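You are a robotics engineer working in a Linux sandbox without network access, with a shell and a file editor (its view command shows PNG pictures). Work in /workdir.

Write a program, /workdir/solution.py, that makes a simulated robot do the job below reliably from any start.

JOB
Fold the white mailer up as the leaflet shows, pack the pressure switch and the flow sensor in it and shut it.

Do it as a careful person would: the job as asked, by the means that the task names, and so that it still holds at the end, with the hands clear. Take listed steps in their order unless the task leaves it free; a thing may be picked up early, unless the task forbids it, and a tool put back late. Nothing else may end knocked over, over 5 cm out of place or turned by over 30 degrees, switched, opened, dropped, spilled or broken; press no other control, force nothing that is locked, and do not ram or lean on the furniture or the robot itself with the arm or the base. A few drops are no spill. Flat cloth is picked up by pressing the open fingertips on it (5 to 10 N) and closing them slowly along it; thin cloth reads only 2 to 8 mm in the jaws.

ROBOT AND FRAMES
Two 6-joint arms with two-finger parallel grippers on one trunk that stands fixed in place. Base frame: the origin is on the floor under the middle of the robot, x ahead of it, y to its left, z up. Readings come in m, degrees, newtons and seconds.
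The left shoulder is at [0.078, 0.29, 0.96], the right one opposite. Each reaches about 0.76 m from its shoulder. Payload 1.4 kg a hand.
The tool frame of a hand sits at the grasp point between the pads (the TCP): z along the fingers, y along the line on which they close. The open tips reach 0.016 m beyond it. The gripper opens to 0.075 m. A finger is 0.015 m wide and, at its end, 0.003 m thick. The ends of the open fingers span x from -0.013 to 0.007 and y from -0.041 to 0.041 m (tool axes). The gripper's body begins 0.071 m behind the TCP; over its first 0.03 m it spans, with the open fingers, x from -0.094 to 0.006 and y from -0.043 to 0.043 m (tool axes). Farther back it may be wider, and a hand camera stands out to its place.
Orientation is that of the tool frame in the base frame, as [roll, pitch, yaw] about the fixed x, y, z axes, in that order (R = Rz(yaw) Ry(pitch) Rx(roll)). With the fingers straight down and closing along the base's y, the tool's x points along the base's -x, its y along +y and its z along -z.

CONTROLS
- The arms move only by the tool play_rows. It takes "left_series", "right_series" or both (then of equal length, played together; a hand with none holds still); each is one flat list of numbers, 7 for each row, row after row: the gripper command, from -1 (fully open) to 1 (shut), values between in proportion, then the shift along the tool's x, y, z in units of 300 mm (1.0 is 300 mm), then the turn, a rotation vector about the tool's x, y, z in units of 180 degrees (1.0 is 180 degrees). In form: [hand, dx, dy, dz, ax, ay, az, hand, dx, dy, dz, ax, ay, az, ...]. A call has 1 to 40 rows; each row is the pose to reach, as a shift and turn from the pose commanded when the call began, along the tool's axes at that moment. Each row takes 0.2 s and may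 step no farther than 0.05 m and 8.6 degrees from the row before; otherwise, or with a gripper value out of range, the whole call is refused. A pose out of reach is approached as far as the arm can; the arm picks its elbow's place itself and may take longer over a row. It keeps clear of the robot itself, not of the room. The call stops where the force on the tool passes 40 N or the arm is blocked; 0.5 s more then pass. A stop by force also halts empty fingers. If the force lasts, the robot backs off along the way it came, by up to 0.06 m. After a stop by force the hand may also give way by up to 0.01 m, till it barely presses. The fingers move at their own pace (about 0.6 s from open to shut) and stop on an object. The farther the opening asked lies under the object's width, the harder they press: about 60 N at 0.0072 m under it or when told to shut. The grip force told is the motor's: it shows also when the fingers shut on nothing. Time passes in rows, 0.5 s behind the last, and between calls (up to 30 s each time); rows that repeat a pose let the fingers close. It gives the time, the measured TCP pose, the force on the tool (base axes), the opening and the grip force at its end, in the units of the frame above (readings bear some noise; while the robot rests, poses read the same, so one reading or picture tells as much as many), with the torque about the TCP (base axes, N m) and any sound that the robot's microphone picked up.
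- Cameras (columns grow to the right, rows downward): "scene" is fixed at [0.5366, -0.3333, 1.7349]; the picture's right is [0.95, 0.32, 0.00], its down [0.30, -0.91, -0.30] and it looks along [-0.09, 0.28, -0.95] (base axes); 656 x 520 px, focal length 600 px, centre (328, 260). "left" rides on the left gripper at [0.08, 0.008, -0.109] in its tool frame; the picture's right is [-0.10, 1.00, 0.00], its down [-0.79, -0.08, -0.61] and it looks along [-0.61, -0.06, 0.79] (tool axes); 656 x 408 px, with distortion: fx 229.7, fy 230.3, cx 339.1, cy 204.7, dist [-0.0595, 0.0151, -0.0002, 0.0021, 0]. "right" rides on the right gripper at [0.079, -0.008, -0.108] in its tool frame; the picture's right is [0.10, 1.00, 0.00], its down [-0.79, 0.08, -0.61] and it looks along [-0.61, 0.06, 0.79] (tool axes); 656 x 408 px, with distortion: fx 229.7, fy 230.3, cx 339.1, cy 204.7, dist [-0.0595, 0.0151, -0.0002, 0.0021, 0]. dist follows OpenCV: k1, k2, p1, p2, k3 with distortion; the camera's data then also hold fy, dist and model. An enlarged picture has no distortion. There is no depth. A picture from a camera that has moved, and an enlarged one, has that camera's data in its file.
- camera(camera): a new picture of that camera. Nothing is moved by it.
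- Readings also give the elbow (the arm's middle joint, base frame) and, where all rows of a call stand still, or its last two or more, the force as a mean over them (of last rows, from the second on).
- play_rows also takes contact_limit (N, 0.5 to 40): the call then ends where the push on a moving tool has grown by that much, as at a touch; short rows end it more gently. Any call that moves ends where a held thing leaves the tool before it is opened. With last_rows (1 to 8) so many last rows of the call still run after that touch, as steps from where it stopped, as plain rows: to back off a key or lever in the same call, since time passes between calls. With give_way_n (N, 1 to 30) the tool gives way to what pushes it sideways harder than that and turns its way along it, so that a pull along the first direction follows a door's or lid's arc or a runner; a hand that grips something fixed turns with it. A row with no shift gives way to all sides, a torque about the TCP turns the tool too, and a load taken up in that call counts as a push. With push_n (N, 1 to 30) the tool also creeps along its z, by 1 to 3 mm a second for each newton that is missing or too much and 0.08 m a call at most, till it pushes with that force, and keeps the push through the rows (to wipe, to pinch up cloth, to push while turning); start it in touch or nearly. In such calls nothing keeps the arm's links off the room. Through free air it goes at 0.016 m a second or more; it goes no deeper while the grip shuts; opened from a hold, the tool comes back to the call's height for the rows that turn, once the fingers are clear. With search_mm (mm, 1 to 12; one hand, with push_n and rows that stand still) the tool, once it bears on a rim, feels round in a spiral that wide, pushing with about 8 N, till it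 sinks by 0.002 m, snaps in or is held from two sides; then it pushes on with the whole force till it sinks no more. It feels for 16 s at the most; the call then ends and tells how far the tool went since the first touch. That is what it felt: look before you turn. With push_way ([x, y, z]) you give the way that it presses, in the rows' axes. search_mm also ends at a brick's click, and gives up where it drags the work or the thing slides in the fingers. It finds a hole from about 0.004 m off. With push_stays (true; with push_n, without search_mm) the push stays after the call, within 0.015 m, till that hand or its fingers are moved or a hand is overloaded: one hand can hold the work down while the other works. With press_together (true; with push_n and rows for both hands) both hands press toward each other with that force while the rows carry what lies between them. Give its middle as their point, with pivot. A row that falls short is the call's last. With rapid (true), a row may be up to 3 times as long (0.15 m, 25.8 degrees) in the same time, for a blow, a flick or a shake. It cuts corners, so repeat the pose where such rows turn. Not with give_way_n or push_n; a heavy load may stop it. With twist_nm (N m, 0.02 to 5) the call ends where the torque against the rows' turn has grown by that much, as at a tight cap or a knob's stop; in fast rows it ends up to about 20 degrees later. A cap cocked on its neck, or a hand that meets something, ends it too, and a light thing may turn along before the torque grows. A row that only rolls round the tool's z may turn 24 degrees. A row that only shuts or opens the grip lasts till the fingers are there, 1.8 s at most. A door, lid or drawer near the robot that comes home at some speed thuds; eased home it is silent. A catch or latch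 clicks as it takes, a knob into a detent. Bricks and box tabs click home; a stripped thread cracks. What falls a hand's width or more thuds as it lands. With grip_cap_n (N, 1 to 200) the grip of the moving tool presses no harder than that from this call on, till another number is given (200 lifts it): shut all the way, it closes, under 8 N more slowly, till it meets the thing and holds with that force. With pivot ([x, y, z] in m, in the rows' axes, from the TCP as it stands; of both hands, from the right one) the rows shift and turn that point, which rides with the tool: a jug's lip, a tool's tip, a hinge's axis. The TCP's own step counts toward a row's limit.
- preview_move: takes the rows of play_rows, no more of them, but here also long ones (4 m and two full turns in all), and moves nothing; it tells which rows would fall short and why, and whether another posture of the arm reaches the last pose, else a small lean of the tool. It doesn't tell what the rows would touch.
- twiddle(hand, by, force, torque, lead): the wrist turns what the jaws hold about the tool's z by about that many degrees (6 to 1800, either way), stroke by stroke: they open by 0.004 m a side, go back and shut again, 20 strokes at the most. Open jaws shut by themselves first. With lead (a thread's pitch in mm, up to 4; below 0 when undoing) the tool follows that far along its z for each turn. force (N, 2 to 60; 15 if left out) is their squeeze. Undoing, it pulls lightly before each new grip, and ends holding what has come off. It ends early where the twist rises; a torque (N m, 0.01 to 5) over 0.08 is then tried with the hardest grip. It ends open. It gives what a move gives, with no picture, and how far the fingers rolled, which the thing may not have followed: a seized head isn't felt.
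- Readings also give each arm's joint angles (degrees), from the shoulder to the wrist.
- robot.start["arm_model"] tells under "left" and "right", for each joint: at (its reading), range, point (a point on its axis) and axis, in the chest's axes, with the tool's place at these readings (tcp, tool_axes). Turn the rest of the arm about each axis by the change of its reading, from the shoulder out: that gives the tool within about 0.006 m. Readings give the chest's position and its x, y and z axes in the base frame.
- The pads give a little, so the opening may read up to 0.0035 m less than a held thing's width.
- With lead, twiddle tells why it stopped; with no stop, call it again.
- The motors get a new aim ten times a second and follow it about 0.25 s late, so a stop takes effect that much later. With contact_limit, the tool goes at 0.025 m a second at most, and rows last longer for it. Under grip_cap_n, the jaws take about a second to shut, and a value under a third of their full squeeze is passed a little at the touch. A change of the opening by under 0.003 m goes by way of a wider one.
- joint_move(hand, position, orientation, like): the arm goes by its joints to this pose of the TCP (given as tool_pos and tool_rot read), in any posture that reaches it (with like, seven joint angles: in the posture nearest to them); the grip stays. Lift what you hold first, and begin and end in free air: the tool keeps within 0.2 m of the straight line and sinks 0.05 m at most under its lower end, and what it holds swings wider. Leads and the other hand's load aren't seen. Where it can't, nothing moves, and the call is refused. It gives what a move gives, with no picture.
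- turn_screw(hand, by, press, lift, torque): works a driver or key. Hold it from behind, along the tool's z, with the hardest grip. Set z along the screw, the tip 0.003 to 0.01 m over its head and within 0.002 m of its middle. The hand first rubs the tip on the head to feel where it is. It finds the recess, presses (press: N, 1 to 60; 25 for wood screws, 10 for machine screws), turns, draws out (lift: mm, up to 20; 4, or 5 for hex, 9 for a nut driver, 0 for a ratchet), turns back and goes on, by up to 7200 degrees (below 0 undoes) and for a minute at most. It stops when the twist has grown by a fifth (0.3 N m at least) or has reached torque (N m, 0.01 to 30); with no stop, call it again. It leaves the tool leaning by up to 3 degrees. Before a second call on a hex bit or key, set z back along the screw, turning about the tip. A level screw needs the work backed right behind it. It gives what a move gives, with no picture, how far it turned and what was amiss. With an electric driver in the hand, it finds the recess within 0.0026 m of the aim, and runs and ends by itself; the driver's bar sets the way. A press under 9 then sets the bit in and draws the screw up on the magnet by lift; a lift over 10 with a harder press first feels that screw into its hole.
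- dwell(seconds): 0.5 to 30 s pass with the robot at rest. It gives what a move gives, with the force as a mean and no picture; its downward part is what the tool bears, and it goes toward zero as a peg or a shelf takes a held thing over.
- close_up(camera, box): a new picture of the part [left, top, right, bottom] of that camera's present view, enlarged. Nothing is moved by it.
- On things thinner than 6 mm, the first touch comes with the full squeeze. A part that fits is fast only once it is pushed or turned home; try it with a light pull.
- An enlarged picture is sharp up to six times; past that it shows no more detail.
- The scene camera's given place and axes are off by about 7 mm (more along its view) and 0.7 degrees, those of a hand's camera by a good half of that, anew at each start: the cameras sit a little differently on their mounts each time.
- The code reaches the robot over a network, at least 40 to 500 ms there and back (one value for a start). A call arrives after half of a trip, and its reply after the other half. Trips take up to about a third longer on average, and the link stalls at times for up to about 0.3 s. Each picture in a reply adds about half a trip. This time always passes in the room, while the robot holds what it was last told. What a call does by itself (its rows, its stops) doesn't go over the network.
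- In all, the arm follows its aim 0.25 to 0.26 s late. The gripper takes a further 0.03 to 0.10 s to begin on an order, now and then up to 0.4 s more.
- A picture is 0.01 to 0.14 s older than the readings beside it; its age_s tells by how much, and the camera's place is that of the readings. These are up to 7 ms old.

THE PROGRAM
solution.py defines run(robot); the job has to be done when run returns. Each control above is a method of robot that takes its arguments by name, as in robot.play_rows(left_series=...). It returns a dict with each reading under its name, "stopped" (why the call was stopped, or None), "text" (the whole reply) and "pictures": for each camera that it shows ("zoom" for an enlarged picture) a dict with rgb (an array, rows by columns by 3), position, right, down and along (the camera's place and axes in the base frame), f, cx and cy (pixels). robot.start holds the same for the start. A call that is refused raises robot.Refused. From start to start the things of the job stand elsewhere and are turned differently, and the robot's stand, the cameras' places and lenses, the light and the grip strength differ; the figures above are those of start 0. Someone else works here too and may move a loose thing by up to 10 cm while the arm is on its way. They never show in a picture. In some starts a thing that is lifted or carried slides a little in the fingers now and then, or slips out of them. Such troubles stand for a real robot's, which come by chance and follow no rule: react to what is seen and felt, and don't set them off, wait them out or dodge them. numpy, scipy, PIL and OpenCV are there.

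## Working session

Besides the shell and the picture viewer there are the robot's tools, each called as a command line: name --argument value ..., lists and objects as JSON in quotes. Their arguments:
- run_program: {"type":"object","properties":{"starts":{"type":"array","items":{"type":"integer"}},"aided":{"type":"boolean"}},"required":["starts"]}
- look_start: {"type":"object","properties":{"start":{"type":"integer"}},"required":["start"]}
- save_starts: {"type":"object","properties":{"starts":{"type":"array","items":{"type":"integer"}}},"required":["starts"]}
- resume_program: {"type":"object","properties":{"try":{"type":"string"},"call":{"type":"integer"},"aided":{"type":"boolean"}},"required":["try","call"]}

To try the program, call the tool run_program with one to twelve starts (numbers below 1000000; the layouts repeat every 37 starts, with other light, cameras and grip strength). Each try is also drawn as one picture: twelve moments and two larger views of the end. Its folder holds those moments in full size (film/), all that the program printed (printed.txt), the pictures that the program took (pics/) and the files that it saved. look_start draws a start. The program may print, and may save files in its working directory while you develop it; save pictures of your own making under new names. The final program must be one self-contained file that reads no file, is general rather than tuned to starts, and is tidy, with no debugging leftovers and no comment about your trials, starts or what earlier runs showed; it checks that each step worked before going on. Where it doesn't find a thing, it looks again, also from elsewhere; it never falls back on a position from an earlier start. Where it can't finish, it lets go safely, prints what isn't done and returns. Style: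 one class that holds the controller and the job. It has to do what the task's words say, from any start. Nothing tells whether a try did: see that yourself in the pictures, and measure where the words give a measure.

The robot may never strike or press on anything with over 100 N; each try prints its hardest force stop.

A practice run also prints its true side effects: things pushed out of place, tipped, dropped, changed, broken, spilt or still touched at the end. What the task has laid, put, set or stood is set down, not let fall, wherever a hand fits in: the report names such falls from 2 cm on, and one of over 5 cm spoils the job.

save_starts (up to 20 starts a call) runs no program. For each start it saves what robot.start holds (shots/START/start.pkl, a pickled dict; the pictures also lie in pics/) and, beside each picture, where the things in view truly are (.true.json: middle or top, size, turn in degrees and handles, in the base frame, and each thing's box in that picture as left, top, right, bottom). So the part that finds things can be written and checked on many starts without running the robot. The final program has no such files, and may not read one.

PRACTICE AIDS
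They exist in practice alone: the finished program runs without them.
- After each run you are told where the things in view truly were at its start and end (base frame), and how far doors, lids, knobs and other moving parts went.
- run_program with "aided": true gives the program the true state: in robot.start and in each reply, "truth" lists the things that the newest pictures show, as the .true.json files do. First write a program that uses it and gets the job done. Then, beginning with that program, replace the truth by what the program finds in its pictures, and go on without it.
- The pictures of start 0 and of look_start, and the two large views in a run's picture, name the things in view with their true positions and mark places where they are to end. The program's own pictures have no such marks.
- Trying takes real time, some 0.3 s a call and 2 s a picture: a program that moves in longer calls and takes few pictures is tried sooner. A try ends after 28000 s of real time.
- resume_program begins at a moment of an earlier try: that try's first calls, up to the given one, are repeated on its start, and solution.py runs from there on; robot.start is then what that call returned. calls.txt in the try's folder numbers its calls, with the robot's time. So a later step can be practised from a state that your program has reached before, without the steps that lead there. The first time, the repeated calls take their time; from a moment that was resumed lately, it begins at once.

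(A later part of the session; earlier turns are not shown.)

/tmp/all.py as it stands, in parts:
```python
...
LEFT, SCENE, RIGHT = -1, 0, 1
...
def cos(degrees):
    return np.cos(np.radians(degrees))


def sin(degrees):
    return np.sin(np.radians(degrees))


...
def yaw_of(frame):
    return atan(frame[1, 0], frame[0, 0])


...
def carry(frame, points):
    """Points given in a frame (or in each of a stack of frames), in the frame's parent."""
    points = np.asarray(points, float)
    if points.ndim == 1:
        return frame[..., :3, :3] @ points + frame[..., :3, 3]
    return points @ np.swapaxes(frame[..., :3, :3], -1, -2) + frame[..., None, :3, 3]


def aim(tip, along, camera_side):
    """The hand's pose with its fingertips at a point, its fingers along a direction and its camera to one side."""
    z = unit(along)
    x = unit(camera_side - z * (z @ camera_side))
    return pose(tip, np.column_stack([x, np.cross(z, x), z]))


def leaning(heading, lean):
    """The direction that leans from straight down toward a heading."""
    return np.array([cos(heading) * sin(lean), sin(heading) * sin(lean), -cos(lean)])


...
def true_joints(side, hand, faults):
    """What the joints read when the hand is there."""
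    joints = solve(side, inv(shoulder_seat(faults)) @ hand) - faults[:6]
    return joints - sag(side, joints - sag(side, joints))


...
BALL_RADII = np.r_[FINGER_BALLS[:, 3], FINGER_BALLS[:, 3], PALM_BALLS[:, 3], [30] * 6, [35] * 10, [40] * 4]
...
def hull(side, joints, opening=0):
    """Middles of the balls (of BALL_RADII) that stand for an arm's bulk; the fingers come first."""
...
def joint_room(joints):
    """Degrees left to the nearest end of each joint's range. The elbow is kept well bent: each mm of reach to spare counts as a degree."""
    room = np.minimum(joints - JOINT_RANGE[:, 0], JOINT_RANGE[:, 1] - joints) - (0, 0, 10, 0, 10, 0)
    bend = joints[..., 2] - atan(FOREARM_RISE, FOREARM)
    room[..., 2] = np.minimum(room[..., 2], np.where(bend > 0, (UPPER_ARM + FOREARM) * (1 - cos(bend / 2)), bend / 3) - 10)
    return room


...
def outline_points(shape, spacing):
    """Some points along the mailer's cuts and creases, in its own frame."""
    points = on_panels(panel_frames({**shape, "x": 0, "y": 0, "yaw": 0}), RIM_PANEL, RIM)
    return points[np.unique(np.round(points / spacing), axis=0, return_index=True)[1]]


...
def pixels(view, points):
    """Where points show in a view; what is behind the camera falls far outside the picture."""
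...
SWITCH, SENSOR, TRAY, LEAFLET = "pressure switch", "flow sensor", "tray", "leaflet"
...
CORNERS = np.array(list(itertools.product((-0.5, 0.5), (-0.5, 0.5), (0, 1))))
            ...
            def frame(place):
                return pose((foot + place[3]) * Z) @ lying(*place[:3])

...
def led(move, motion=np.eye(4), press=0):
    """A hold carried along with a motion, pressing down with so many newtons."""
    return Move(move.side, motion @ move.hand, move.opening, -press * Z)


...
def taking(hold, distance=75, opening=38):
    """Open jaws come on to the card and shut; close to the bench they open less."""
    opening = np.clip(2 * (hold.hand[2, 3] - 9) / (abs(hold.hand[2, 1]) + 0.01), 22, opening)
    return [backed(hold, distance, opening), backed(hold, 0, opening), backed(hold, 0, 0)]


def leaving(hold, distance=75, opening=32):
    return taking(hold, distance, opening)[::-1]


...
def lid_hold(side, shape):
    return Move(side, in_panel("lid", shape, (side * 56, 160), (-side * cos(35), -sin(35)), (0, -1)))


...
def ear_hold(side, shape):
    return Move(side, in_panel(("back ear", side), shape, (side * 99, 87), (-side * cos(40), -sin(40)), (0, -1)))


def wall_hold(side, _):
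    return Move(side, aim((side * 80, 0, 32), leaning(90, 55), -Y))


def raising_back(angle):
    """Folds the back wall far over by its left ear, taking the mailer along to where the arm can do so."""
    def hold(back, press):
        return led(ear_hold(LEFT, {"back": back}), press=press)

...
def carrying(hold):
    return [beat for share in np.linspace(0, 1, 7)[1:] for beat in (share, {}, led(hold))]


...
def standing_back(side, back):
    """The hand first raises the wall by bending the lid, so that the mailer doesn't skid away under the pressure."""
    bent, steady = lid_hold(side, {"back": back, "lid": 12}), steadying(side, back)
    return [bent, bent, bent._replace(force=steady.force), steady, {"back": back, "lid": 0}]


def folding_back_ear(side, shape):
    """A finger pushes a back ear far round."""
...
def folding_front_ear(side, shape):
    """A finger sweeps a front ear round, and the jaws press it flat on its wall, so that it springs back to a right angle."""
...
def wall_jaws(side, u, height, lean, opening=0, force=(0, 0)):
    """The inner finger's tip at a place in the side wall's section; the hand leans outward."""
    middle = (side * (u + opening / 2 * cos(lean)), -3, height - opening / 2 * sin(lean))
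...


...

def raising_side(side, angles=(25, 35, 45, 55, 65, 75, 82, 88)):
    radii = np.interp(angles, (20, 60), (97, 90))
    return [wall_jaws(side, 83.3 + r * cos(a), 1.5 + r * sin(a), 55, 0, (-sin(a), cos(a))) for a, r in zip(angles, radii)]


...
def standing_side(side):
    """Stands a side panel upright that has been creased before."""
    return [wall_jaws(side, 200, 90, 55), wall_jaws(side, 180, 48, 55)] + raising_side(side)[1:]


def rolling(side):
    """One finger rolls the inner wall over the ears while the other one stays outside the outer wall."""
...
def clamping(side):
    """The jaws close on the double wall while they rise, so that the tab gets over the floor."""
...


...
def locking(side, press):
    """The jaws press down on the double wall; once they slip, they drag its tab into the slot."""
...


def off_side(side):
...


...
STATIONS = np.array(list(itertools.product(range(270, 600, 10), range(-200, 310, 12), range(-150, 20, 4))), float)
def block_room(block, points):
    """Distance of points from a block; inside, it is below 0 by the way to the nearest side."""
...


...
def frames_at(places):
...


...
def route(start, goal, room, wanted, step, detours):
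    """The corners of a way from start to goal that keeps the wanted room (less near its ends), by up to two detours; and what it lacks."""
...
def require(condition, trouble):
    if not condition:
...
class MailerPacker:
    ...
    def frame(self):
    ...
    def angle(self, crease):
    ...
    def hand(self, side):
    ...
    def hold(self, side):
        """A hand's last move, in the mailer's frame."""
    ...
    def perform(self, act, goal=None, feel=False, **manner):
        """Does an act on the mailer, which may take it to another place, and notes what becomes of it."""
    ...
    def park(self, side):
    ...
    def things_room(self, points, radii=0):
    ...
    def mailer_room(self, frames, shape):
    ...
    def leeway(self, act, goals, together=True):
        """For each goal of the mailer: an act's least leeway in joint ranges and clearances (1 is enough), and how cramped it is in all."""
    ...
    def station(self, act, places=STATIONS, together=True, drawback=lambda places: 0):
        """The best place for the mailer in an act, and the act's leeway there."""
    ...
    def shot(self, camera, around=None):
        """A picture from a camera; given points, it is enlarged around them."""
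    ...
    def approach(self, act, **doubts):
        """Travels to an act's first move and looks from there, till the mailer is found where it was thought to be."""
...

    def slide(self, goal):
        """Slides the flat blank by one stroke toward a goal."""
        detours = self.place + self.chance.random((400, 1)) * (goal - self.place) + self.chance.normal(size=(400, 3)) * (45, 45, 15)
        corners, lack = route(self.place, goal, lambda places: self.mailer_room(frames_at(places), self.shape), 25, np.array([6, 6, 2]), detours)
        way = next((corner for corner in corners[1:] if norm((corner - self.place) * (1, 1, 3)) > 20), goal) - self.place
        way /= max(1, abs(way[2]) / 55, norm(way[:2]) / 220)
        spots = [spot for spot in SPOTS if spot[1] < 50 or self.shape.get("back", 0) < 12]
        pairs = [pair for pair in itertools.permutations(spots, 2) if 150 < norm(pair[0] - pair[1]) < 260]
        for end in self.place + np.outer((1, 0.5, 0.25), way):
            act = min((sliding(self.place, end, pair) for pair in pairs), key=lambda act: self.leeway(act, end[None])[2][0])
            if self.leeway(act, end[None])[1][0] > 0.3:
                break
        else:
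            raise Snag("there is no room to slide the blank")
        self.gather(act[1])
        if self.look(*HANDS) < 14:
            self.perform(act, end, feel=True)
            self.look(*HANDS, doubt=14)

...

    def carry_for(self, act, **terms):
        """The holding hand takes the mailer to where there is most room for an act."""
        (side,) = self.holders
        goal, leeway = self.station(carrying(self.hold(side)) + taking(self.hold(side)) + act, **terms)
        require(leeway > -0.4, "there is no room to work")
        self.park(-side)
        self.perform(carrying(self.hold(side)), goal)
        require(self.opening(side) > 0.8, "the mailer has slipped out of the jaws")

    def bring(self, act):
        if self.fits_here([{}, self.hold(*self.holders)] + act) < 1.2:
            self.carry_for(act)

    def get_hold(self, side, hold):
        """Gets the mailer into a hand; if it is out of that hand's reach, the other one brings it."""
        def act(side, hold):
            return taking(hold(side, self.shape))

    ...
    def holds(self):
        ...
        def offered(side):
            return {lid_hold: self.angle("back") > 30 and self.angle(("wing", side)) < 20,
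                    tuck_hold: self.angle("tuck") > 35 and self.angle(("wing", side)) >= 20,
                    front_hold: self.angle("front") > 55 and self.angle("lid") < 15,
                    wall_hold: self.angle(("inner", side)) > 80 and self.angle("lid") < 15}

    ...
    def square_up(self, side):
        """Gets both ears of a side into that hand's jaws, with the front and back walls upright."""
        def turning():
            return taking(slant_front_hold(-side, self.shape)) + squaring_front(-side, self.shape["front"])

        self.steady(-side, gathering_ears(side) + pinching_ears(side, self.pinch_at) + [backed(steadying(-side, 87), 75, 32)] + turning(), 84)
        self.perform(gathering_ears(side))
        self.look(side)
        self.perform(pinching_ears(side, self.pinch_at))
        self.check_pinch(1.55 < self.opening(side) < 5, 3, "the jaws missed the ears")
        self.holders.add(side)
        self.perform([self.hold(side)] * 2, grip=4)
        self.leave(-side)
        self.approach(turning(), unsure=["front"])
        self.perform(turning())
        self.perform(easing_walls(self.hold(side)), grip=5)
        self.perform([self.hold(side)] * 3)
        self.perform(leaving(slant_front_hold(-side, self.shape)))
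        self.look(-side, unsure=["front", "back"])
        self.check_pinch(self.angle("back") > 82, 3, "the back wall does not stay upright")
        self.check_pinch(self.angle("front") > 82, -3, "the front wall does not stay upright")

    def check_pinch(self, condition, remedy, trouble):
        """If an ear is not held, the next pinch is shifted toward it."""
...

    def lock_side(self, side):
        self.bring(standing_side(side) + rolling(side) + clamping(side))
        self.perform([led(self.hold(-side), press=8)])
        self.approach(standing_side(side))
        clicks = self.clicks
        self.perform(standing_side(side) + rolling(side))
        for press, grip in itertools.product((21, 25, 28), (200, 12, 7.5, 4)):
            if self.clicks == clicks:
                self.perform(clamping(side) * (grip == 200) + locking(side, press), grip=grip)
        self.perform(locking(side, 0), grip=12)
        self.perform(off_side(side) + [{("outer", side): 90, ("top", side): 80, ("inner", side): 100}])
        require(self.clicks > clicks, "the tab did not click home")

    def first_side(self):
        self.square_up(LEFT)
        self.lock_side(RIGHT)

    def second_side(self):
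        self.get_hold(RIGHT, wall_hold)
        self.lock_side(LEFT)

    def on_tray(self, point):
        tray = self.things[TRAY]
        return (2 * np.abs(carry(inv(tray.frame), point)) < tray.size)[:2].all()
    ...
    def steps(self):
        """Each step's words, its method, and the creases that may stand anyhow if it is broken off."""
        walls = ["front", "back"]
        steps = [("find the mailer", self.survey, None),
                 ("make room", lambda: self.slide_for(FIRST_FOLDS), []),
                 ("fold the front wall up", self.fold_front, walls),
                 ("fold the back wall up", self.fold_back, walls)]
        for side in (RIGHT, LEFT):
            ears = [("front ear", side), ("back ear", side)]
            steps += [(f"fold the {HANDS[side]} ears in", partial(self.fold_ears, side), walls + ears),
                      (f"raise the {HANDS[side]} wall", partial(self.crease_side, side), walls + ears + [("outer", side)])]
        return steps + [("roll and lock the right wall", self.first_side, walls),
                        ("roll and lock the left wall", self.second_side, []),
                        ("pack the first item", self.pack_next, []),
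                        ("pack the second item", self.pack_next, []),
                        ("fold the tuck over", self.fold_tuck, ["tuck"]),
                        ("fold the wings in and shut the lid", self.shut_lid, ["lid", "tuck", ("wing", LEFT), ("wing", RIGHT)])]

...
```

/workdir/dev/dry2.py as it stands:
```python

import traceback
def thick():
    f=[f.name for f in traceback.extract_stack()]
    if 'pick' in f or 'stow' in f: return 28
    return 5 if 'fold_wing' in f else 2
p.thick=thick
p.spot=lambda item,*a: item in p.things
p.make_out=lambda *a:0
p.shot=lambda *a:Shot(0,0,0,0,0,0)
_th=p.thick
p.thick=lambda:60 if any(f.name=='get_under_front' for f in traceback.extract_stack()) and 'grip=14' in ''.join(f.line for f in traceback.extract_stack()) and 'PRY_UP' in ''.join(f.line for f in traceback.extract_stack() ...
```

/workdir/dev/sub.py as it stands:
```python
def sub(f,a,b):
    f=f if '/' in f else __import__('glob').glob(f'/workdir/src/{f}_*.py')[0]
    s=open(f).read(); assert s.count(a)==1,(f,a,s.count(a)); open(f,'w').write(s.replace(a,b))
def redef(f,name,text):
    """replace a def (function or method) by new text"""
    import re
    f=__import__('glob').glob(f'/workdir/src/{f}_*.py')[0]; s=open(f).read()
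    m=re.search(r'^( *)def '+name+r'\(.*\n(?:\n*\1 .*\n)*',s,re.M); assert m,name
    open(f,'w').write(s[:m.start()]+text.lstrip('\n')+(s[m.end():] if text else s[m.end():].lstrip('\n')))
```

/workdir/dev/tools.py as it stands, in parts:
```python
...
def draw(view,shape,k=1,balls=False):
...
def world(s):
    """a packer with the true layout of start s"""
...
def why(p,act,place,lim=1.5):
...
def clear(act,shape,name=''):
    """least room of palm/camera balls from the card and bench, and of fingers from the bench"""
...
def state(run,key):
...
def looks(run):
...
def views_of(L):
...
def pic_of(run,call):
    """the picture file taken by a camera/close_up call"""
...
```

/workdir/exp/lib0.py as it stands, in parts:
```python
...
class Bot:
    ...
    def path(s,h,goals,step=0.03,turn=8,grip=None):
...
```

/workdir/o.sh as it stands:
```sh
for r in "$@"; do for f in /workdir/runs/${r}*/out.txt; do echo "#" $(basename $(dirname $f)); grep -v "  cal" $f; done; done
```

```bash
cd /workdir; ls runs/125_start59/pics | wc -l; ls runs/125_start59/pics | grep png | sed 's/[0-9]*_//' | sort | uniq -c; sed -n '203,212p' runs/125_start59/calls.txt; ls runs/125_start59/film; python3 - <<'E'
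exec(open('/workdir/dev/tools.py').read())
f=pic_of('125_start59',204); print(f); n=int(os.path.basename(f)[:3]); print([os.path.basename(g) for g in sorted(glob.glob('runs/125_start59/pics/*.png')) if n-2<=int(os.path.basename(g)[:3])<=n+5])
E
```

```text
272
     34 left.png
     40 right.png
      8 scene.png
     54 zoom.png
203 479.6 s camera
204 480.1 s close_up
205 488.3 s play_rows
206 489.8 s play_rows
207 490.8 s joint_move
208 491.8 s joint_move
209 494.7 s play_rows
210 497.5 s play_rows
211 500.9 s play_rows
212 503.6 s play_rows
00_0s.png
01_32s.png
02_75s.png
03_111s.png
04_157s.png
05_237s.png
06_340s.png
07_479s.png
08_665s.png
09_770s.png
10_863s.png
11_923s.png
/workdir/runs/125_start59/pics/241_zoom.png
['240_right.png', '241_zoom.png']
```

```bash
cd /workdir; cat > x.py <<'E'
side=RIGHT
act=standing_side(side)+rolling(side)
n=len(standing_side(side))
def snap(k):
    cv2.imwrite(f's{k}.png',p.shot(SCENE,carry(p.frame,CORNERS*(200,150,60))).view.rgb[:,:,::-1]); cv2.imwrite(f'l{k}.png',p.shot(LEFT).view.rgb[:,:,::-1])
    say({(k if isinstance(k,str) else k[0][:7]+'LR'[k[1]>0]):v for k,v in p.D['ang'].items() if k in('front','back','lid') or k[1]==1 or 'ear' in k[0]})
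for k,(a,b) in enumerate(((0,n),(n,n+3),(n+3,n+5),(n+5,n+7),(n+7,n+9))):
    p.perform(act[a:b]); snap(k)
E
python3 build.py x.py 125_start59:204; python3 mont.py 2 1 runs/125_start59/pics/24[01]*.png
```

```text
(no output)
```

View /workdir/v/a.png

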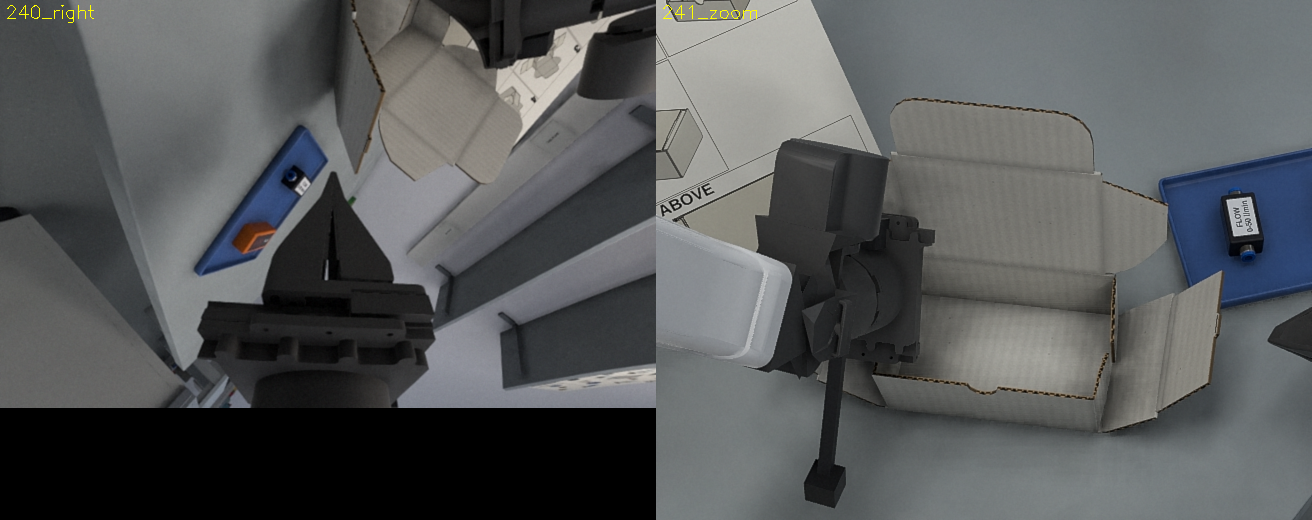

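resume_program --try "125_start59" --call 204 --aided true

```text
start 59: the program ran to its end; ended at 496 s after 15 calls; force stops 0; side effects: mailer left front ear is still touched; mailer left back ear is still touched; mailer right side is still touched; mailer right inner is still touched; picture: runs/126_start59/film.png
truly, at the start (base frame, m): white mailer middle [0.305, 0.089, 0.741], turned -16.0 degrees; pressure switch middle [0.557, -0.231, 0.754], turned 11.0 degrees; white mailer inside top [0.306, 0.093, 0.743], turned -16.0 degrees; flow sensor middle [0.548, -0.142, 0.754], turned 1.0 degrees; white mailer back wall middle [0.326, 0.165, 0.741], turned to -0.0 degrees (shut 90.0, open 0.0); white mailer right back ear middle [0.424, 0.136, 0.741], turned to 0.0 degrees (shut 90.0, open 0.0); white mailer lid middle [0.347, 0.24, 0.741], turned to -0.0 degrees (shut 90.0, open 0.0); white mailer right lid wing middle [0.436, 0.215, 0.741], turned to 0.0 degrees (shut 90.0, open 0.0); white mailer right outer wall middle [0.411, 0.059, 0.741], turned to -0.0 degrees (shut 90.0, open 0.0); white mailer left back ear middle [0.227, 0.192, 0.741], turned to 0.0 degrees (shut 90.0, open 0.0); white mailer left lid wing middle [0.259, 0.265, 0.741], turned to 0.0 degrees (shut 90.0, open 0.0); white mailer right wall top middle [0.441, 0.051, 0.741], turned to -0.0 degrees (shut 90.0, open 0.0); white mailer tuck flap middle [0.367, 0.311, 0.741], turned to -0.0 degrees (shut 90.0, open 0.0); white mailer left outer wall middle [0.198, 0.119, 0.741], turned to -0.0 degrees (shut 90.0, open 0.0); white mailer front wall middle [0.283, 0.013, 0.741], turned to 0.0 degrees (shut 90.0, open 0.0); white mailer right inner wall middle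 [0.47, 0.042, 0.741], turned to -0.0 degrees (shut 90.0, open 0.0)
truly, at the end (base frame, m): white mailer middle [0.461, 0.07, 0.742], turned -101.0 degrees; pressure switch middle [0.557, -0.231, 0.754], turned 11.0 degrees; white mailer inside top [0.465, 0.069, 0.743], turned -101.0 degrees; flow sensor middle [0.548, -0.142, 0.754], turned 1.0 degrees; white mailer right wall top middle [0.446, -0.008, 0.797], turned to 72.2 degrees (shut 90.0, open 0.0); white mailer right inner wall middle [0.451, 0.021, 0.802], turned to 9.7 degrees (shut 90.0, open 0.0); white mailer left outer wall middle [0.481, 0.173, 0.759], turned to 39.2 degrees (shut 90.0, open 0.0); white mailer left back ear middle [0.505, 0.142, 0.768], turned to 91.5 degrees (shut 90.0, open 0.0); white mailer left front ear middle [0.447, 0.154, 0.768], turned to 91.4 degrees (shut 90.0, open 0.0); white mailer right outer wall middle [0.445, -0.011, 0.769], turned to 90.8 degrees (shut 90.0, open 0.0); white mailer left wall top middle [0.486, 0.196, 0.779], turned to 16.2 degrees (shut 90.0, open 0.0); white mailer right front ear middle [0.417, 0.001, 0.768], turned to 100.4 degrees (shut 90.0, open 0.0); white mailer right back ear middle [0.475, -0.01, 0.768], turned to 100.1 degrees (shut 90.0, open 0.0); white mailer right lid wing middle [0.501, -0.032, 0.846], turned to 0.2 degrees (shut 90.0, open 0.0); white mailer left inner wall middle [0.489, 0.212, 0.804], turned to 1.3 degrees (shut 90.0, open 0.0); white mailer back wall middle [0.512, 0.06, 0.769], turned to 89.5 degrees (shut 90.0, open 0.0)
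truly, parts that move: white mailer back wall turns from 90 (shut) to 0 (open) degrees: -0 at the start, -0.1 to 92.8 on the way, 89.5 at the end; white mailer right back ear turns from 90 (shut) to 0 (open) degrees: 0 at the start, -1.1 to 105.1 on the way, 100.1 at the end; white mailer lid turns from 90 (shut) to 0 (open) degrees: -0 at the start, -10.8 to 3.9 on the way, -7.3 at the end; white mailer right lid wing turns from 90 (shut) to 0 (open) degrees: 0 at the start, 0 to 0.3 on the way, 0.2 at the end; white mailer right outer wall turns from 90 (shut) to 0 (open) degrees: -0 at the start, -0.1 to 91 on the way, 90.8 at the end; white mailer left back ear turns from 90 (shut) to 0 (open) degrees: 0 at the start, -0.8 to 92.6 on the way, 91.5 at the end; white mailer left lid wing turns from 90 (shut) to 0 (open) degrees: 0 at the start, -0.5 to 1.4 on the way, -0.2 at the end; white mailer right wall top turns from 90 (shut) to 0 (open) degrees: -0 at the start, -0.3 to 72.2 on the way, 72.2 at the end
```

```bash
cd /workdir; sh o.sh 126 | grep -v MOVED | cut -c1-260; python3 mont.py 3 0.7 runs/126_start59/s[0-4].png runs/126_start59/l3.png
```

```text
# 126_start59
205 <module>: R(86 -3 91)-1-1+3 o0.0 F2 beR=89 outR=88
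{'front': 88.9, 'back': 89.4, 'lid': -7.3, 'back eaL': 89.4, 'back eaR': 89.3, 'outerR': 87.8, 'topR': 11.3, 'innerR': 1.6, 'wingR': 0.2, 'front eL': 89.3, 'front eR': 89.2}
208 <module>: R(74 -3 66)-6+3+12 o44.8 F15 box(-6, -2, 2, 0) outR=90 topR=28 inR=12 feR=90 front?
{'front': 88.9, 'back': 89.4, 'lid': -7.3, 'back eaL': 90.0, 'back eaR': 90.1, 'outerR': 90.5, 'topR': 27.6, 'innerR': 12.0, 'wingR': 0.2, 'front eL': 89.9, 'front eR': 90.3}
211 <module>: R(69 -3 55)-13+7+19 o47.4 F29 box(-14, 0, 3, 0) beR=96 topR=39 feR=97 front?
{'front': 88.9, 'back': 89.4, 'lid': -7.3, 'back eaL': 91.4, 'back eaR': 99.3, 'outerR': 90.8, 'topR': 39.2, 'innerR': 12.2, 'wingR': 0.2, 'front eL': 91.4, 'front eR': 99.7}
214 <module>: R(68 -3 44)-12+8+20 o44.2 F34 box(-15, 1, 4, 0) beR=105 topR=53 feR=105 front?
{'front': 88.9, 'back': 89.5, 'lid': -7.3, 'back eaL': 91.5, 'back eaR': 105.1, 'outerR': 91.0, 'topR': 53.4, 'innerR': 12.3, 'wingR': 0.2, 'front eL': 91.6, 'front eR': 105.4}
217 <module>: R(70 -3 34)-11+8+22 o34.6 F36 beR=100 topR=72 inR=10 feR=100 front?
{'front': 88.9, 'back': 89.5, 'lid': -7.3, 'back eaL': 91.5, 'back eaR': 100.1, 'outerR': 90.8, 'topR': 72.2, 'innerR': 9.8, 'wingR': 0.2, 'front eL': 91.5, 'front eR': 100.4}
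== end t=495 cpu=1
```

View /workdir/v/a.png

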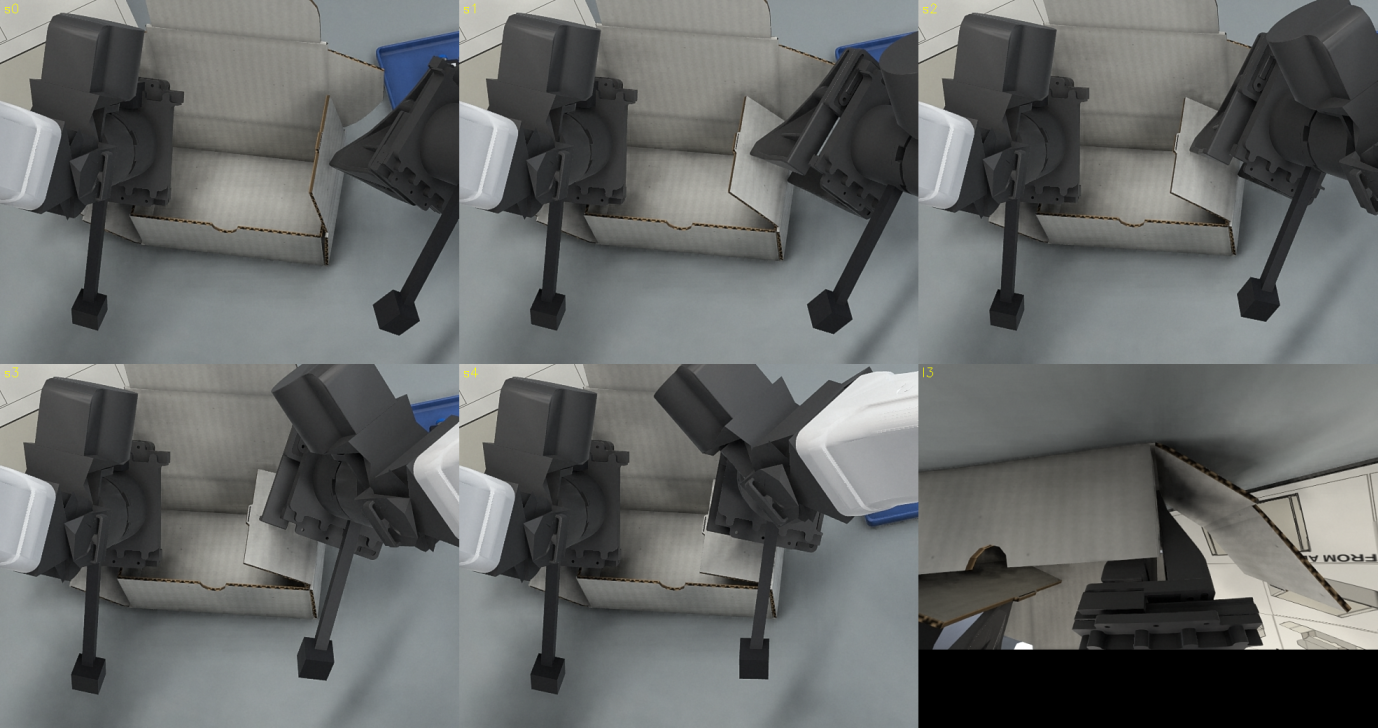

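```bash
cd /workdir; grep -A14 '^def play_of' src/b_vis.py; grep -n 'SHY_RADII =' -B1 -A1 src/a_geo.py; grep '! 65' runs/125_start56/out.txt; sed -n '85,91p' runs/125_start56/calls.txt | tr '\n' ';'; cat > /tmp/t.py <<'E'
exec(open('/workdir/dev/tools.py').read())
p=state('125_start56','c164'); P=np.linspace(p.place,(530,136,-14),25); print(p.mailer_room(frames_at(P),p.shape))
for key in (1,'c76'):
    try: p=state('125_start56',key)
    except KeyError: p=state('125_start56',1); p.shape.update(x=350,y=65,yaw=13)
    def perf(act,end,**k):
        print('end',end,'leeway',p.leeway(act,end[None])[1], [m.hand[:2,3] for m in act[1]]); why(p,act,end,2.5)
    p.perform=perf; p.gather=lambda m:0; p.look=lambda *a,**k:0; p.slide(np.array([380,100,2.]))
E
python3 /tmp/t.py
```

```text
def play_of(shape):
    """How far each crease may stand off the angle that a shape has for it."""
    play = {name: 5 for name in NAMES if abs(shape.get(name, 0)) > 8}
    if "back" in play:
        play["lid"] = 4
    for side in HANDS:
        if shape.get(("inner", side), 0) > 70:
            play.update({"front": 3, "back": 3, ("outer", side): 1.5, ("top", side): 3, ("inner", side): 3})
            play = {name: degrees for name, degrees in play.items() if name not in (("front ear", side), ("back ear", side))}
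    return play
206-BALL_RADII = np.r_[FINGER_BALLS[:, 3], FINGER_BALLS[:, 3], PALM_BALLS[:, 3], [30] * 6, [35] * 10, [40] * 4]
207:SHY_RADII = np.r_[BALL_RADII[:-20], [40] * 20]  # The robot keeps its wrists farther from each other than from the room.
208-
   ! 65 right hand o row 9 (row 9: the arm would meet the other arm; short by 0.0
85 162.8 s play_rows;86 163.6 s play_rows;87 164.4 s play_rows;88 165.1 s play_rows;89 165.9 s play_rows;90 166.9 s play_rows;91 167.7 s joint_move;[  10.4    7.7    5.2 -131.1 -135.1 -136.4 -137.7 -139.  -140.2 -141.4 -142.6 -143.7 -144.9 -146.  -147.1 -147.9 -147.9 -147.  -146.9 -147.8 -147.4 -146.6 -145.9 -145.9 -146.5]
end [345.8  70.7  12.8] leeway [0.9] [array([170.,   0.]), array([  0., 165.])]
[345.8  70.7  12.8] {'arms': (0.9, 33)}
end [380. 100.   2.] leeway [3.2] [array([ -0., 165.]), array([170.,  -0.])]
[380. 100.   2.] {}
```

```bash
cd /workdir; cat > /tmp/t.py <<'E'
exec(open('/workdir/dev/tools.py').read())
p=state('125_start56','c164'); P=np.linspace(p.place,(530,136,-14),25)
o=np.maximum(outline_points(p.shape,20),(-np.inf,-np.inf,7)); print(block_room(p.things[TRAY],carry(frames_at(P),o)).min(1)+3)
print(p.things[TRAY].frame[:3,3],yaw_of(p.things[TRAY].frame),p.things[TRAY].size,world(19).things[TRAY].frame[:3,3],yaw_of(world(19).things[TRAY].frame))
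L=[l for l in looks('125_start56') if l['n'] in(162,170)]
for k,l in enumerate(L):
    v=views_of(l)[-1]; im=draw(v,l['after']); T=p.things[TRAY]
    for q in pixels(v,carry(T.frame,CORNERS*T.size)): cv2.circle(im,tuple(q.astype(int)),3,(0,255,255),-1)
    cv2.imwrite(f'/tmp/l{k}.png',im)
E
python3 /tmp/t.py; python3 mont.py 2 0.8 /tmp/l[01].png; ls runs/125_start56/film | tr '\n' ' '
```

```text
[93.6 87.5 81.5 75.6 69.7 63.8 58.  52.3 46.5 40.8 35.2 29.6 24.  18.5 13.   7.5 11.1 10.9 11.7 13.4 12.2 12.   8.3  8.9 11.3]
[609.7 -60.7   6.1] 115.67460690230845 (190, 125, 10) [613.9 -58.8   0. ] 115.24826113525995
00_0s.png 01_11s.png 02_40s.png 03_65s.png 04_85s.png 05_115s.png 06_138s.png 07_177s.png 08_212s.png 09_254s.png 10_327s.png 11_370s.png 
```

View /workdir/v/a.png

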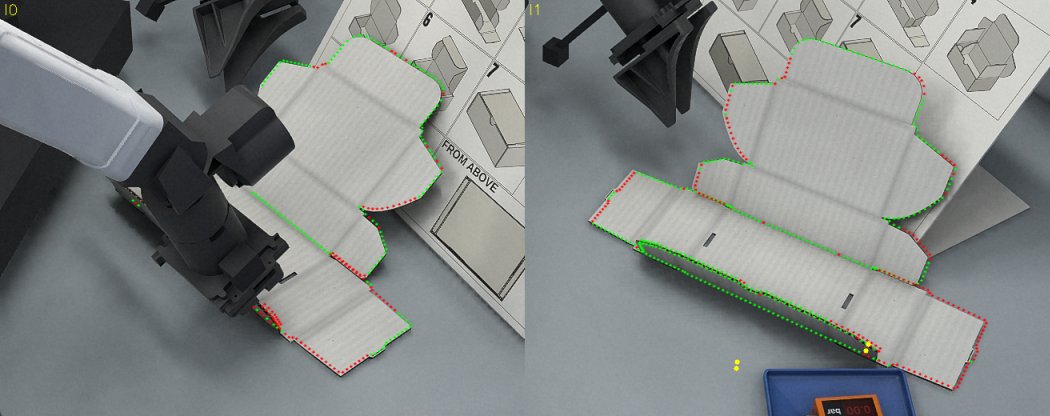

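```bash
cd /workdir; cat > /tmp/e.py <<'E'
exec(open('dev/sub.py').read())
sub('d','aim((side * 80, 0, 32), leaning(90, 55), -Y)','aim((side * 80, 3, 37), leaning(90, 55), -Y)')
redef('d','raising_side','''
def raising_side(side, angles=(25, 35, 45, 55, 65, 75, 82, 88), lever=1.0):
    radii = lever * np.interp(angles, (20, 60), (97, 90))
    return [wall_jaws(side, 83.3 + r * cos(a), 1.5 + r * sin(a), 55, 0, (-sin(a) / lever, cos(a) / lever)) for a, r in zip(angles, radii)]
''')
redef('d','standing_side','')
redef('d','rolling','''
def rolling(side, shape):
    """Stands a side panel upright, by its outer wall if it has been rolled before.

    One finger then rolls the inner wall over the ears while the other one stays outside the outer wall, clear of its upper edge.
    """
    def jaws(angle):
        u, height = 80 - 33 * sin(angle) + 4.85 * cos(angle), 56.6 + 33 * cos(angle) + 4.85 * sin(angle)
        lean = np.interp(angle, (0, 45, 90, 135, 170), (55, 50, 30, 10, 0))
        opening = (np.interp(angle, (10, 45, 90, 120, 170), (106, 93, 88.5, 88, 85.5)) - u) / cos(lean)
        return wall_jaws(side, u, height, lean, opening, min(angle / 12, 2.5) * np.array([-max(cos(angle), 0), -sin(angle)]))

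    if shape["top", side] + shape["inner", side] < 40:
        act = [wall_jaws(side, 180, 48, 55)] + raising_side(side)[1:] + [jaws(angle) for angle in (10, 10, 10, 20, 30)]
    else:
        act = ([wall_jaws(side, 160, 22, 55)] + raising_side(side, (25, 35, 45, 55, 65, 75, 83), 0.48)
               + [wall_jaws(side, u, height, 55, 30) for u, height in ((88, 50), (88, 50), (92, 60), (84, 68))] + [wall_jaws(side, 72, 80, 53, 45)])
    return [wall_jaws(side, 200, 90, 55)] + act + [jaws(angle) for angle in range(45, 151, 15)]
''')
redef('g','lock_side','''
    def lock_side(self, side):
        self.bring(rolling(side, self.shape) + clamping(side))
        self.perform([led(self.hold(-side), press=8)])
        self.approach(rolling(side, self.shape))
        clicks = self.clicks
        try:
            self.perform(rolling(side, self.shape))
            require(self.hand(side)[2, 3] < self.moves[side].hand[2, 3] + 14, "the inner wall does not go down")
            for press, grip in itertools.product((21, 25, 28), (200, 12, 7.5, 4)):
                if self.clicks == clicks:
                    self.perform(clamping(side) * (grip == 200) + locking(side, press), grip=grip)
            self.perform(locking(side, 0), grip=12)
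            self.perform(off_side(side))
        finally:
            angles = (90, 80, 100) if self.clicks > clicks else (45, 48, 50)
            self.shape.update(zip(itertools.product(("outer", "top", "inner"), [side]), angles))
        require(self.is_locked(side), "the tab did not click home")

    def is_locked(self, side):
        return min(self.angle(("outer", side)), self.angle(("inner", side))) > 80
''')
redef('g','first_side','''
    def first_side(self):
        if not self.is_locked(RIGHT):
            self.square_up(LEFT)
            self.lock_side(RIGHT)
''')
redef('g','second_side','''
    def second_side(self):
        if not self.is_locked(LEFT):
            self.get_hold(RIGHT, wall_hold)
            self.lock_side(LEFT)
''')
sub('g','self.angle(("inner", side)) > 80 and','self.is_locked(side) and')
sub('g','self.first_side, walls),','self.first_side, walls + [("inner", RIGHT)]),')
sub('g','self.second_side, []),','self.second_side, [("inner", LEFT)]),')
sub('g','self.check_pinch(self.angle("back") > 82,','self.check_pinch(82 < self.angle("back") < 102,')
sub('g','self.check_pinch(self.angle("front") > 82,','self.check_pinch(82 < self.angle("front") < 102,')
sub('g','''    def slide(self, goal):
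        """Slides the flat blank by one stroke toward a goal."""
        detours = self.place + self.chance.random((400, 1)) * (goal - self.place) + self.chance.normal(size=(400, 3)) * (45, 45, 15)
        corners, lack = route(self.place, goal, lambda places: self.mailer_room(frames_at(places), self.shape), 25, np.array([6, 6, 2]), detours)
''','''    def way_to(self, goal, hold=None):
        """The corners of the mailer's way to a goal, with room for the hand that holds it; and how much room it lacks."""
        def room(places):
            frames = frames_at(places)
            rooms = [self.mailer_room(frames, self.shape)]
            if hold:
                joints = true_joints(hold.side, frames @ hold.hand, self.faults[hold.side])
                rooms += [5 * joint_room(joints).min(1), self.things_room(hull(hold.side, joints), BALL_RADII)]
            return np.min(rooms, 0)

        detours = self.place + self.chance.random((400, 1)) * (goal - self.place) + self.chance.normal(size=(400, 3)) * (45, 45, 15)
        return route(self.place, goal, room, 25, np.array([6, 6, 2]), detours)

    def slide(self, goal):
        """Slides the flat blank by one stroke toward a goal."""
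        corners = self.way_to(goal)[0]
''')
sub('g','''        for end in self.place + np.outer((1, 0.5, 0.25), way):''','''        for end, enough in zip(self.place + np.outer((1, 0.5, 0.25), way), (1.2, 0.7, 0.3)):''')
sub('g','''[1][0] > 0.3:
                break''','''[1][0] > enough:
                break''')
redef('g','carry_for','''
    def carry_for(self, act, **terms):
        """The holding hand takes the mailer to where there is most room for an act, if need be round what is in the way."""
        (side,) = self.holders
        goal, leeway = self.station(carrying(self.hold(side)) + taking(self.hold(side)) + act, **terms)
        goals = [goal]
        if leeway < 0.7:
            goal, better = self.station([{}] + taking(self.hold(side)) + act, **terms)
            corners, lack = self.way_to(goal, self.hold(side))
            if better > leeway + 0.3 and lack < 18:
                goals, leeway = corners[1:], better
        require(leeway > -0.4, "there is no room to work")
        self.park(-side)
        for goal in goals:
            self.perform(carrying(self.hold(side)), goal)
        require(self.opening(side) > 0.8, "the mailer has slipped out of the jaws")
''')
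E
python3 /tmp/e.py; cat > /tmp/t.py <<'E'
exec(open('/workdir/dev/tools.py').read())
p=state('125_start56','c174'); a=standing_back(LEFT,80)+folding_back_ear(RIGHT,{"back":80})+folding_front_ear(RIGHT,p.shape); h=p.hold(LEFT)
t=time.time(); print(p.way_to(np.array([360,88,-70.]),h),time.time()-t)
p.park=lambda s:0; p.perform=lambda a,g:print(g); p.carry_for(a)
sh={('top',1):48,('inner',1):50,('outer',1):45,'back':90,'front':90}
clear(rolling(RIGHT,sh),sh); clear(rolling(RIGHT,{**sh,('top',1):5,('inner',1):5}),{**sh,('top',1):5,('inner',1):5,('outer',1):90})
E
python3 /tmp/t.py; cat > x.py <<'E'
p.bring=lambda a:0; real=p.approach; p.approach=lambda *a,**k:0
p.lock_side(RIGHT)
del p.bring; p.approach=real
p.second_side()
E
python3 build.py x.py 125_start59:204
```

```text
([array([529.4, 129.6, -15.9]), array([439.4, 192.2, -28.8]), array([364.5, 126.7, -65.7]), array([360.,  88., -70.])], np.float64(25.310579553188944)) 1.0191357135772705
Traceback (most recent call last):
  File "/tmp/t.py", line 4, in <module>
    p.park=lambda s:0; p.perform=lambda a,g:print(g); p.carry_for(a)
                                                      ~~~~~~~~~~~^^^
  File "/tmp/all.py", line 1723, in carry_for
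    require(leeway > -0.4, "there is no room to work")
    ~~~~~~~^^^^^^^^^^^^^^^^^^^^^^^^^^^^^^^^^^^^^^^^^^^
  File "/tmp/all.py", line 1195, in require
    raise Snag(trouble)
Snag: there is no room to work
```

resume_program --try "125_start59" --call 204 --aided true

```text
start 59: the program ran to its end; ended at 553 s after 25 calls; force stops 0; side effects: mailer right side is still touched; mailer right inner is still touched; picture: runs/127_start59/film.png
truly, at the start (base frame, m): white mailer middle [0.305, 0.089, 0.741], turned -16.0 degrees; pressure switch middle [0.557, -0.231, 0.754], turned 11.0 degrees; white mailer inside top [0.306, 0.093, 0.743], turned -16.0 degrees; flow sensor middle [0.548, -0.142, 0.754], turned 1.0 degrees; white mailer back wall middle [0.326, 0.165, 0.741], turned to -0.0 degrees (shut 90.0, open 0.0); white mailer right back ear middle [0.424, 0.136, 0.741], turned to 0.0 degrees (shut 90.0, open 0.0); white mailer lid middle [0.347, 0.24, 0.741], turned to -0.0 degrees (shut 90.0, open 0.0); white mailer right lid wing middle [0.436, 0.215, 0.741], turned to 0.0 degrees (shut 90.0, open 0.0); white mailer right outer wall middle [0.411, 0.059, 0.741], turned to -0.0 degrees (shut 90.0, open 0.0); white mailer left back ear middle [0.227, 0.192, 0.741], turned to 0.0 degrees (shut 90.0, open 0.0); white mailer left lid wing middle [0.259, 0.265, 0.741], turned to 0.0 degrees (shut 90.0, open 0.0); white mailer right wall top middle [0.441, 0.051, 0.741], turned to -0.0 degrees (shut 90.0, open 0.0); white mailer tuck flap middle [0.367, 0.311, 0.741], turned to -0.0 degrees (shut 90.0, open 0.0); white mailer left outer wall middle [0.198, 0.119, 0.741], turned to -0.0 degrees (shut 90.0, open 0.0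); white mailer front wall middle [0.283, 0.013, 0.741], turned to 0.0 degrees (shut 90.0, open 0.0); white mailer right inner wall middle [0.47, 0.042, 0.741], turned to -0.0 degrees (shut 90.0, open 0.0)
truly, at the end (base frame, m): white mailer middle [0.457, 0.052, 0.741], turned -91.0 degrees; pressure switch middle [0.557, -0.231, 0.754], turned 11.0 degrees; white mailer inside top [0.461, 0.052, 0.743], turned -91.0 degrees; flow sensor middle [0.548, -0.142, 0.754], turned 1.0 degrees; white mailer right wall top middle [0.457, -0.028, 0.797], turned to 80.9 degrees (shut 90.0, open 0.0); white mailer right inner wall middle [0.457, -0.025, 0.771], turned to 99.5 degrees (shut 90.0, open 0.0); white mailer right outer wall middle [0.456, -0.032, 0.769], turned to 89.6 degrees (shut 90.0, open 0.0); white mailer right front ear middle [0.427, -0.028, 0.768], turned to 89.4 degrees (shut 90.0, open 0.0); white mailer right back ear middle [0.487, -0.029, 0.768], turned to 89.4 degrees (shut 90.0, open 0.0); white mailer left wall top middle [0.458, 0.132, 0.797], turned to 82.1 degrees (shut 90.0, open 0.0); white mailer left front ear middle [0.429, 0.132, 0.768], turned to 89.4 degrees (shut 90.0, open 0.0); white mailer left inner wall middle [0.458, 0.128, 0.771], turned to 97.1 degrees (shut 90.0, open 0.0); white mailer left outer wall middle [0.459, 0.135, 0.769], turned to 89.5 degrees (shut 90.0, open 0.0); white mailer front wall middle [0.405, 0.052, 0.769], turned to 88.7 degrees (shut 90.0, open 0.0); white mailer left back ear middle [0.489, 0.132, 0.768], turned to 89.4 degrees (shut 90.0, open 0.0); white mailer right lid wing middle [0.518, -0.041, 0.846], turned to 0.2 degrees (shut 90.0, open 0.0)
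truly, parts that move: white mailer back wall turns from 90 (shut) to 0 (open) degrees: -0 at the start, -0 to 89.5 on the way, 88.2 at the end; white mailer right back ear turns from 90 (shut) to 0 (open) degrees: 0 at the start, 0 to 90 on the way, 89.4 at the end; white mailer lid turns from 90 (shut) to 0 (open) degrees: -0 at the start, -7.3 to -0 on the way, -7.2 at the end; white mailer right lid wing turns from 90 (shut) to 0 (open) degrees: 0 at the start, 0 to 0.2 on the way, 0.2 at the end; white mailer right outer wall turns from 90 (shut) to 0 (open) degrees: -0 at the start, -0 to 90.4 on the way, 89.6 at the end; white mailer left back ear turns from 90 (shut) to 0 (open) degrees: 0 at the start, 0 to 90.8 on the way, 89.4 at the end; white mailer left lid wing turns from 90 (shut) to 0 (open) degrees: 0 at the start, -0.2 to 0 on the way, -0.2 at the end; white mailer right wall top turns from 90 (shut) to 0 (open) degrees: -0 at the start, -0 to 99.4 on the way, 80.9 at the end
```

```bash
cd /workdir; sh o.sh 127 | grep -v MOVED | cut -c1-200
```

```text
# 127_start59
205 lock_side: L(-80 4 17)+1-0-1 o2.2 F6
206 lock_side: R(73 -3 29)-1+0+2 o26.2 F6 beR=90 outR=90 topR=99 inR=51 feR=90 back?
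207 lock_side: R(80 -3 33)+1-4-3 o8.6 F21 box(-2, -5, 0, 0) topR=72 inR=108 back?
   ! 208 heard click
208 lock_side: R(80 -3 33)+1-4-4 o9.3 F18 topR=81 inR=100 back?
209 lock_side: R(80 -3 33)-0-0-0 o9.3 F3 back?
210 lock_side: R(80 -33 90)+0-1-2 o30.1 F2 front?
   station 470,64,-94 3.0 from 460,61,-104
212 carry_for: L(-80 4 17)+2+1+0 o2.2 F2 box(-1, -7, -2, 0)
215 approach: box(-2, -2, 0, 0) LOOK 0.84/328 beL~96(91) outL~45(39)
216 take: R(80 3 37)+1-1+2 o8.6 F2 back?
217 leave: L(-81 -41 75)+1+2-1 o32.0 F3 box(-4, -2, 0, 0) beL=81 outL=32 feL=88 back?
   station 460,52,-90 3.7 from 465,63,-96
219 carry_for: R(80 3 37)-2+2+2 o8.6 F3 box(-5, 2, 0, 0)
220 lock_side: R(80 3 37)-2+0+0 o8.6 F6 box(-5, 1, 0, 0)
223 approach: box(-2, 0, 1, 0) LOOK 0.92/642 outL~38(34)
224 lock_side: L(-73 -3 29)+1+2+2 o25.0 F3 box(0, 1, 1, 0) beL=90 outL=90 feL=90 topL=99 inL=56 back?
225 lock_side: L(-80 -3 33)-1-4-4 o8.6 F18 box(-2, -1, 1, 0) topL=72 inL=108 back?
226 lock_side: L(-80 -3 33)-2-4-4 o9.0 F15 topL=77 inL=103 back?
   ! 227 heard click
227 lock_side: L(-80 -3 33)-1-4-7 o9.3 F11 topL=82 inL=98 back?
228 lock_side: L(-80 -3 33)-0-0-1 o9.3 F6 box(-2, -1, 1, 1) back?
229 lock_side: L(-80 -33 90)+1+2-1 o30.4 F2 box(-2, -1, 1, 0) back?
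== end t=552 cpu=10
```

```bash
cd /workdir; cat > /tmp/t.py <<'E'
exec(open('/workdir/dev/tools.py').read())
p=state('125_start56','c164'); act=raising_back(p.shape["back"]); A=act + leaving(act[-2]) + taking(lid_hold(LEFT, act[-1]))
G,m,c=p.leeway(A,STATIONS); print(len(G))
for lo,hi in ((270,350),(350,400),(400,450),(450,500),(500,600)):
    S=STATIONS[(STATIONS[:,0]>=lo)&(STATIONS[:,0]<hi)]; g,l=p.station(A,S); print(round(l,1),end=' '); why(p,[p.shape]+A,g,1)
print('no path:',p.station(A[15:][1:]))
print('back:',p.station(A+[b for s in np.linspace(1,0,7) for b in (s,{})]))
q=state('125_start56','c153'); print('handover',q.shape['back'])
a=taking(ear_hold(LEFT,q.shape)); why(q,a,q.place)
p=state('125_start56','c174'); h=p.hold(LEFT)
for back in (63,70,80,90):
    p.shape['back']=back; print(back,p.way_to(np.array([360,88,-70.]),lid_hold(LEFT,p.shape)),p.way_to(np.array([360,88,-70.]))[1])
for g in ((400,160,-10),(380,170,-20),(340,220,-34)):
    p.shape['back']=63; print(g,p.mailer_room(frames_at(np.linspace(p.place,g,12)),p.shape))
E
python3 /tmp/t.py;  python3 dev/dry.py 5 19 25 | cut -c1-300
```

```text
667
-0.8 [290.  88. -94.] {'Lleaflet': (-1.0, 6), 'Lj3+': (-0.7, 22), 'Lj4-': (-0.4, 21), 'Ltrunk': (0.0, 21), 'Lj4+': (-0.9, 30)}
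-1.1 [390.  64. -82.] {'Lleaflet': (-1.4, 3), 'Lj4-': (-0.0, 22), 'Ltrunk': (-0.0, 22), 'Lj4+': (0.3, 30)}
-0.9 [440. 172. -26.] {'card': (-11.9, 0), 'Ltrunk': (-0.9, 22), 'Lj3+': (-0.0, 23), 'Lj4-': (0.2, 22)}
0.6 [490. 160. -18.] {'card': (-12.2, 0)}
0.8 [530. 136. -14.] {'card': (-12.2, 0)}
no path: (array([440., -44., -78.]), np.float64(2.3709227271366067))
back: (array([530., 136., -14.]), np.float64(0.7990004380388745))
handover 36.25066903173944
[378.8  96.    8.4] {'Lj2-': (-20.4, 0), 'Lj3+': (-2.2, 0), 'Lj4+': (-10.2, 0), 'Ltrunk': (-14.8, 0), 'Ltable': (-13.8, 0), 'Lj4-': (-10.7, 2)}
63 ([array([529.4, 129.6, -15.9]), array([439.4, 192.2, -28.8]), array([352.4, 102.9, -66.2]), array([360.,  88., -70.])], np.float64(28.637489983721963)) 21.34706318578307
70 ([array([529.4, 129.6, -15.9]), array([373. , 211.3, -25.1]), array([348.6, 104.5, -70.2]), array([360.,  88., -70.])], np.float64(8.128326288433524)) 22.517841998368
80 ([array([529.4, 129.6, -15.9]), array([369.2, 231.1, -41.7]), array([360.,  88., -70.])], np.float64(15.13645274317519)) 15.123529511138935
90 ([array([529.4, 129.6, -15.9]), array([439.8, 243.4, -42.6]), array([357.8, 112.3, -65.1]), array([360.,  88., -70.])], np.float64(19.340712662181545)) 18.7062817664508
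(400, 160, -10) [ 4.3  0.3  4.1  8.6 10.3 10.2 15.  13.1 15.8 20.2 24.8 29.5]
(380, 170, -20) [ 4.3  0.1  1.3  2.7  2.9  6.6  1.5 10.  18.5 27.  35.5 42.2]
(340, 220, -34) [ 4.3  0.9  2.   0.4 -1.5 10.3 22.6 35.1 47.7 44.4 38.7 35.3]
25 -0.5@380,112,2 s |1 |2 1.2@460,112,-22 3.0@530,112,-26 |3 2.1@320,232,-54 |4 2.1@340,292,-50 |5 t=169 n=64 pics=31 cpu=16
19 1.0@380,88,2 s s |1 |2 1.7@330,208,-38 0.3@540,124,-10 |3 -0.3@340,232,-54 3.1@390,52,-74 lack53:__init__/__init__/fold_ears/steady/bring/carry_for |4 |5 t=187 n=78 pics=37 cpu=23
```

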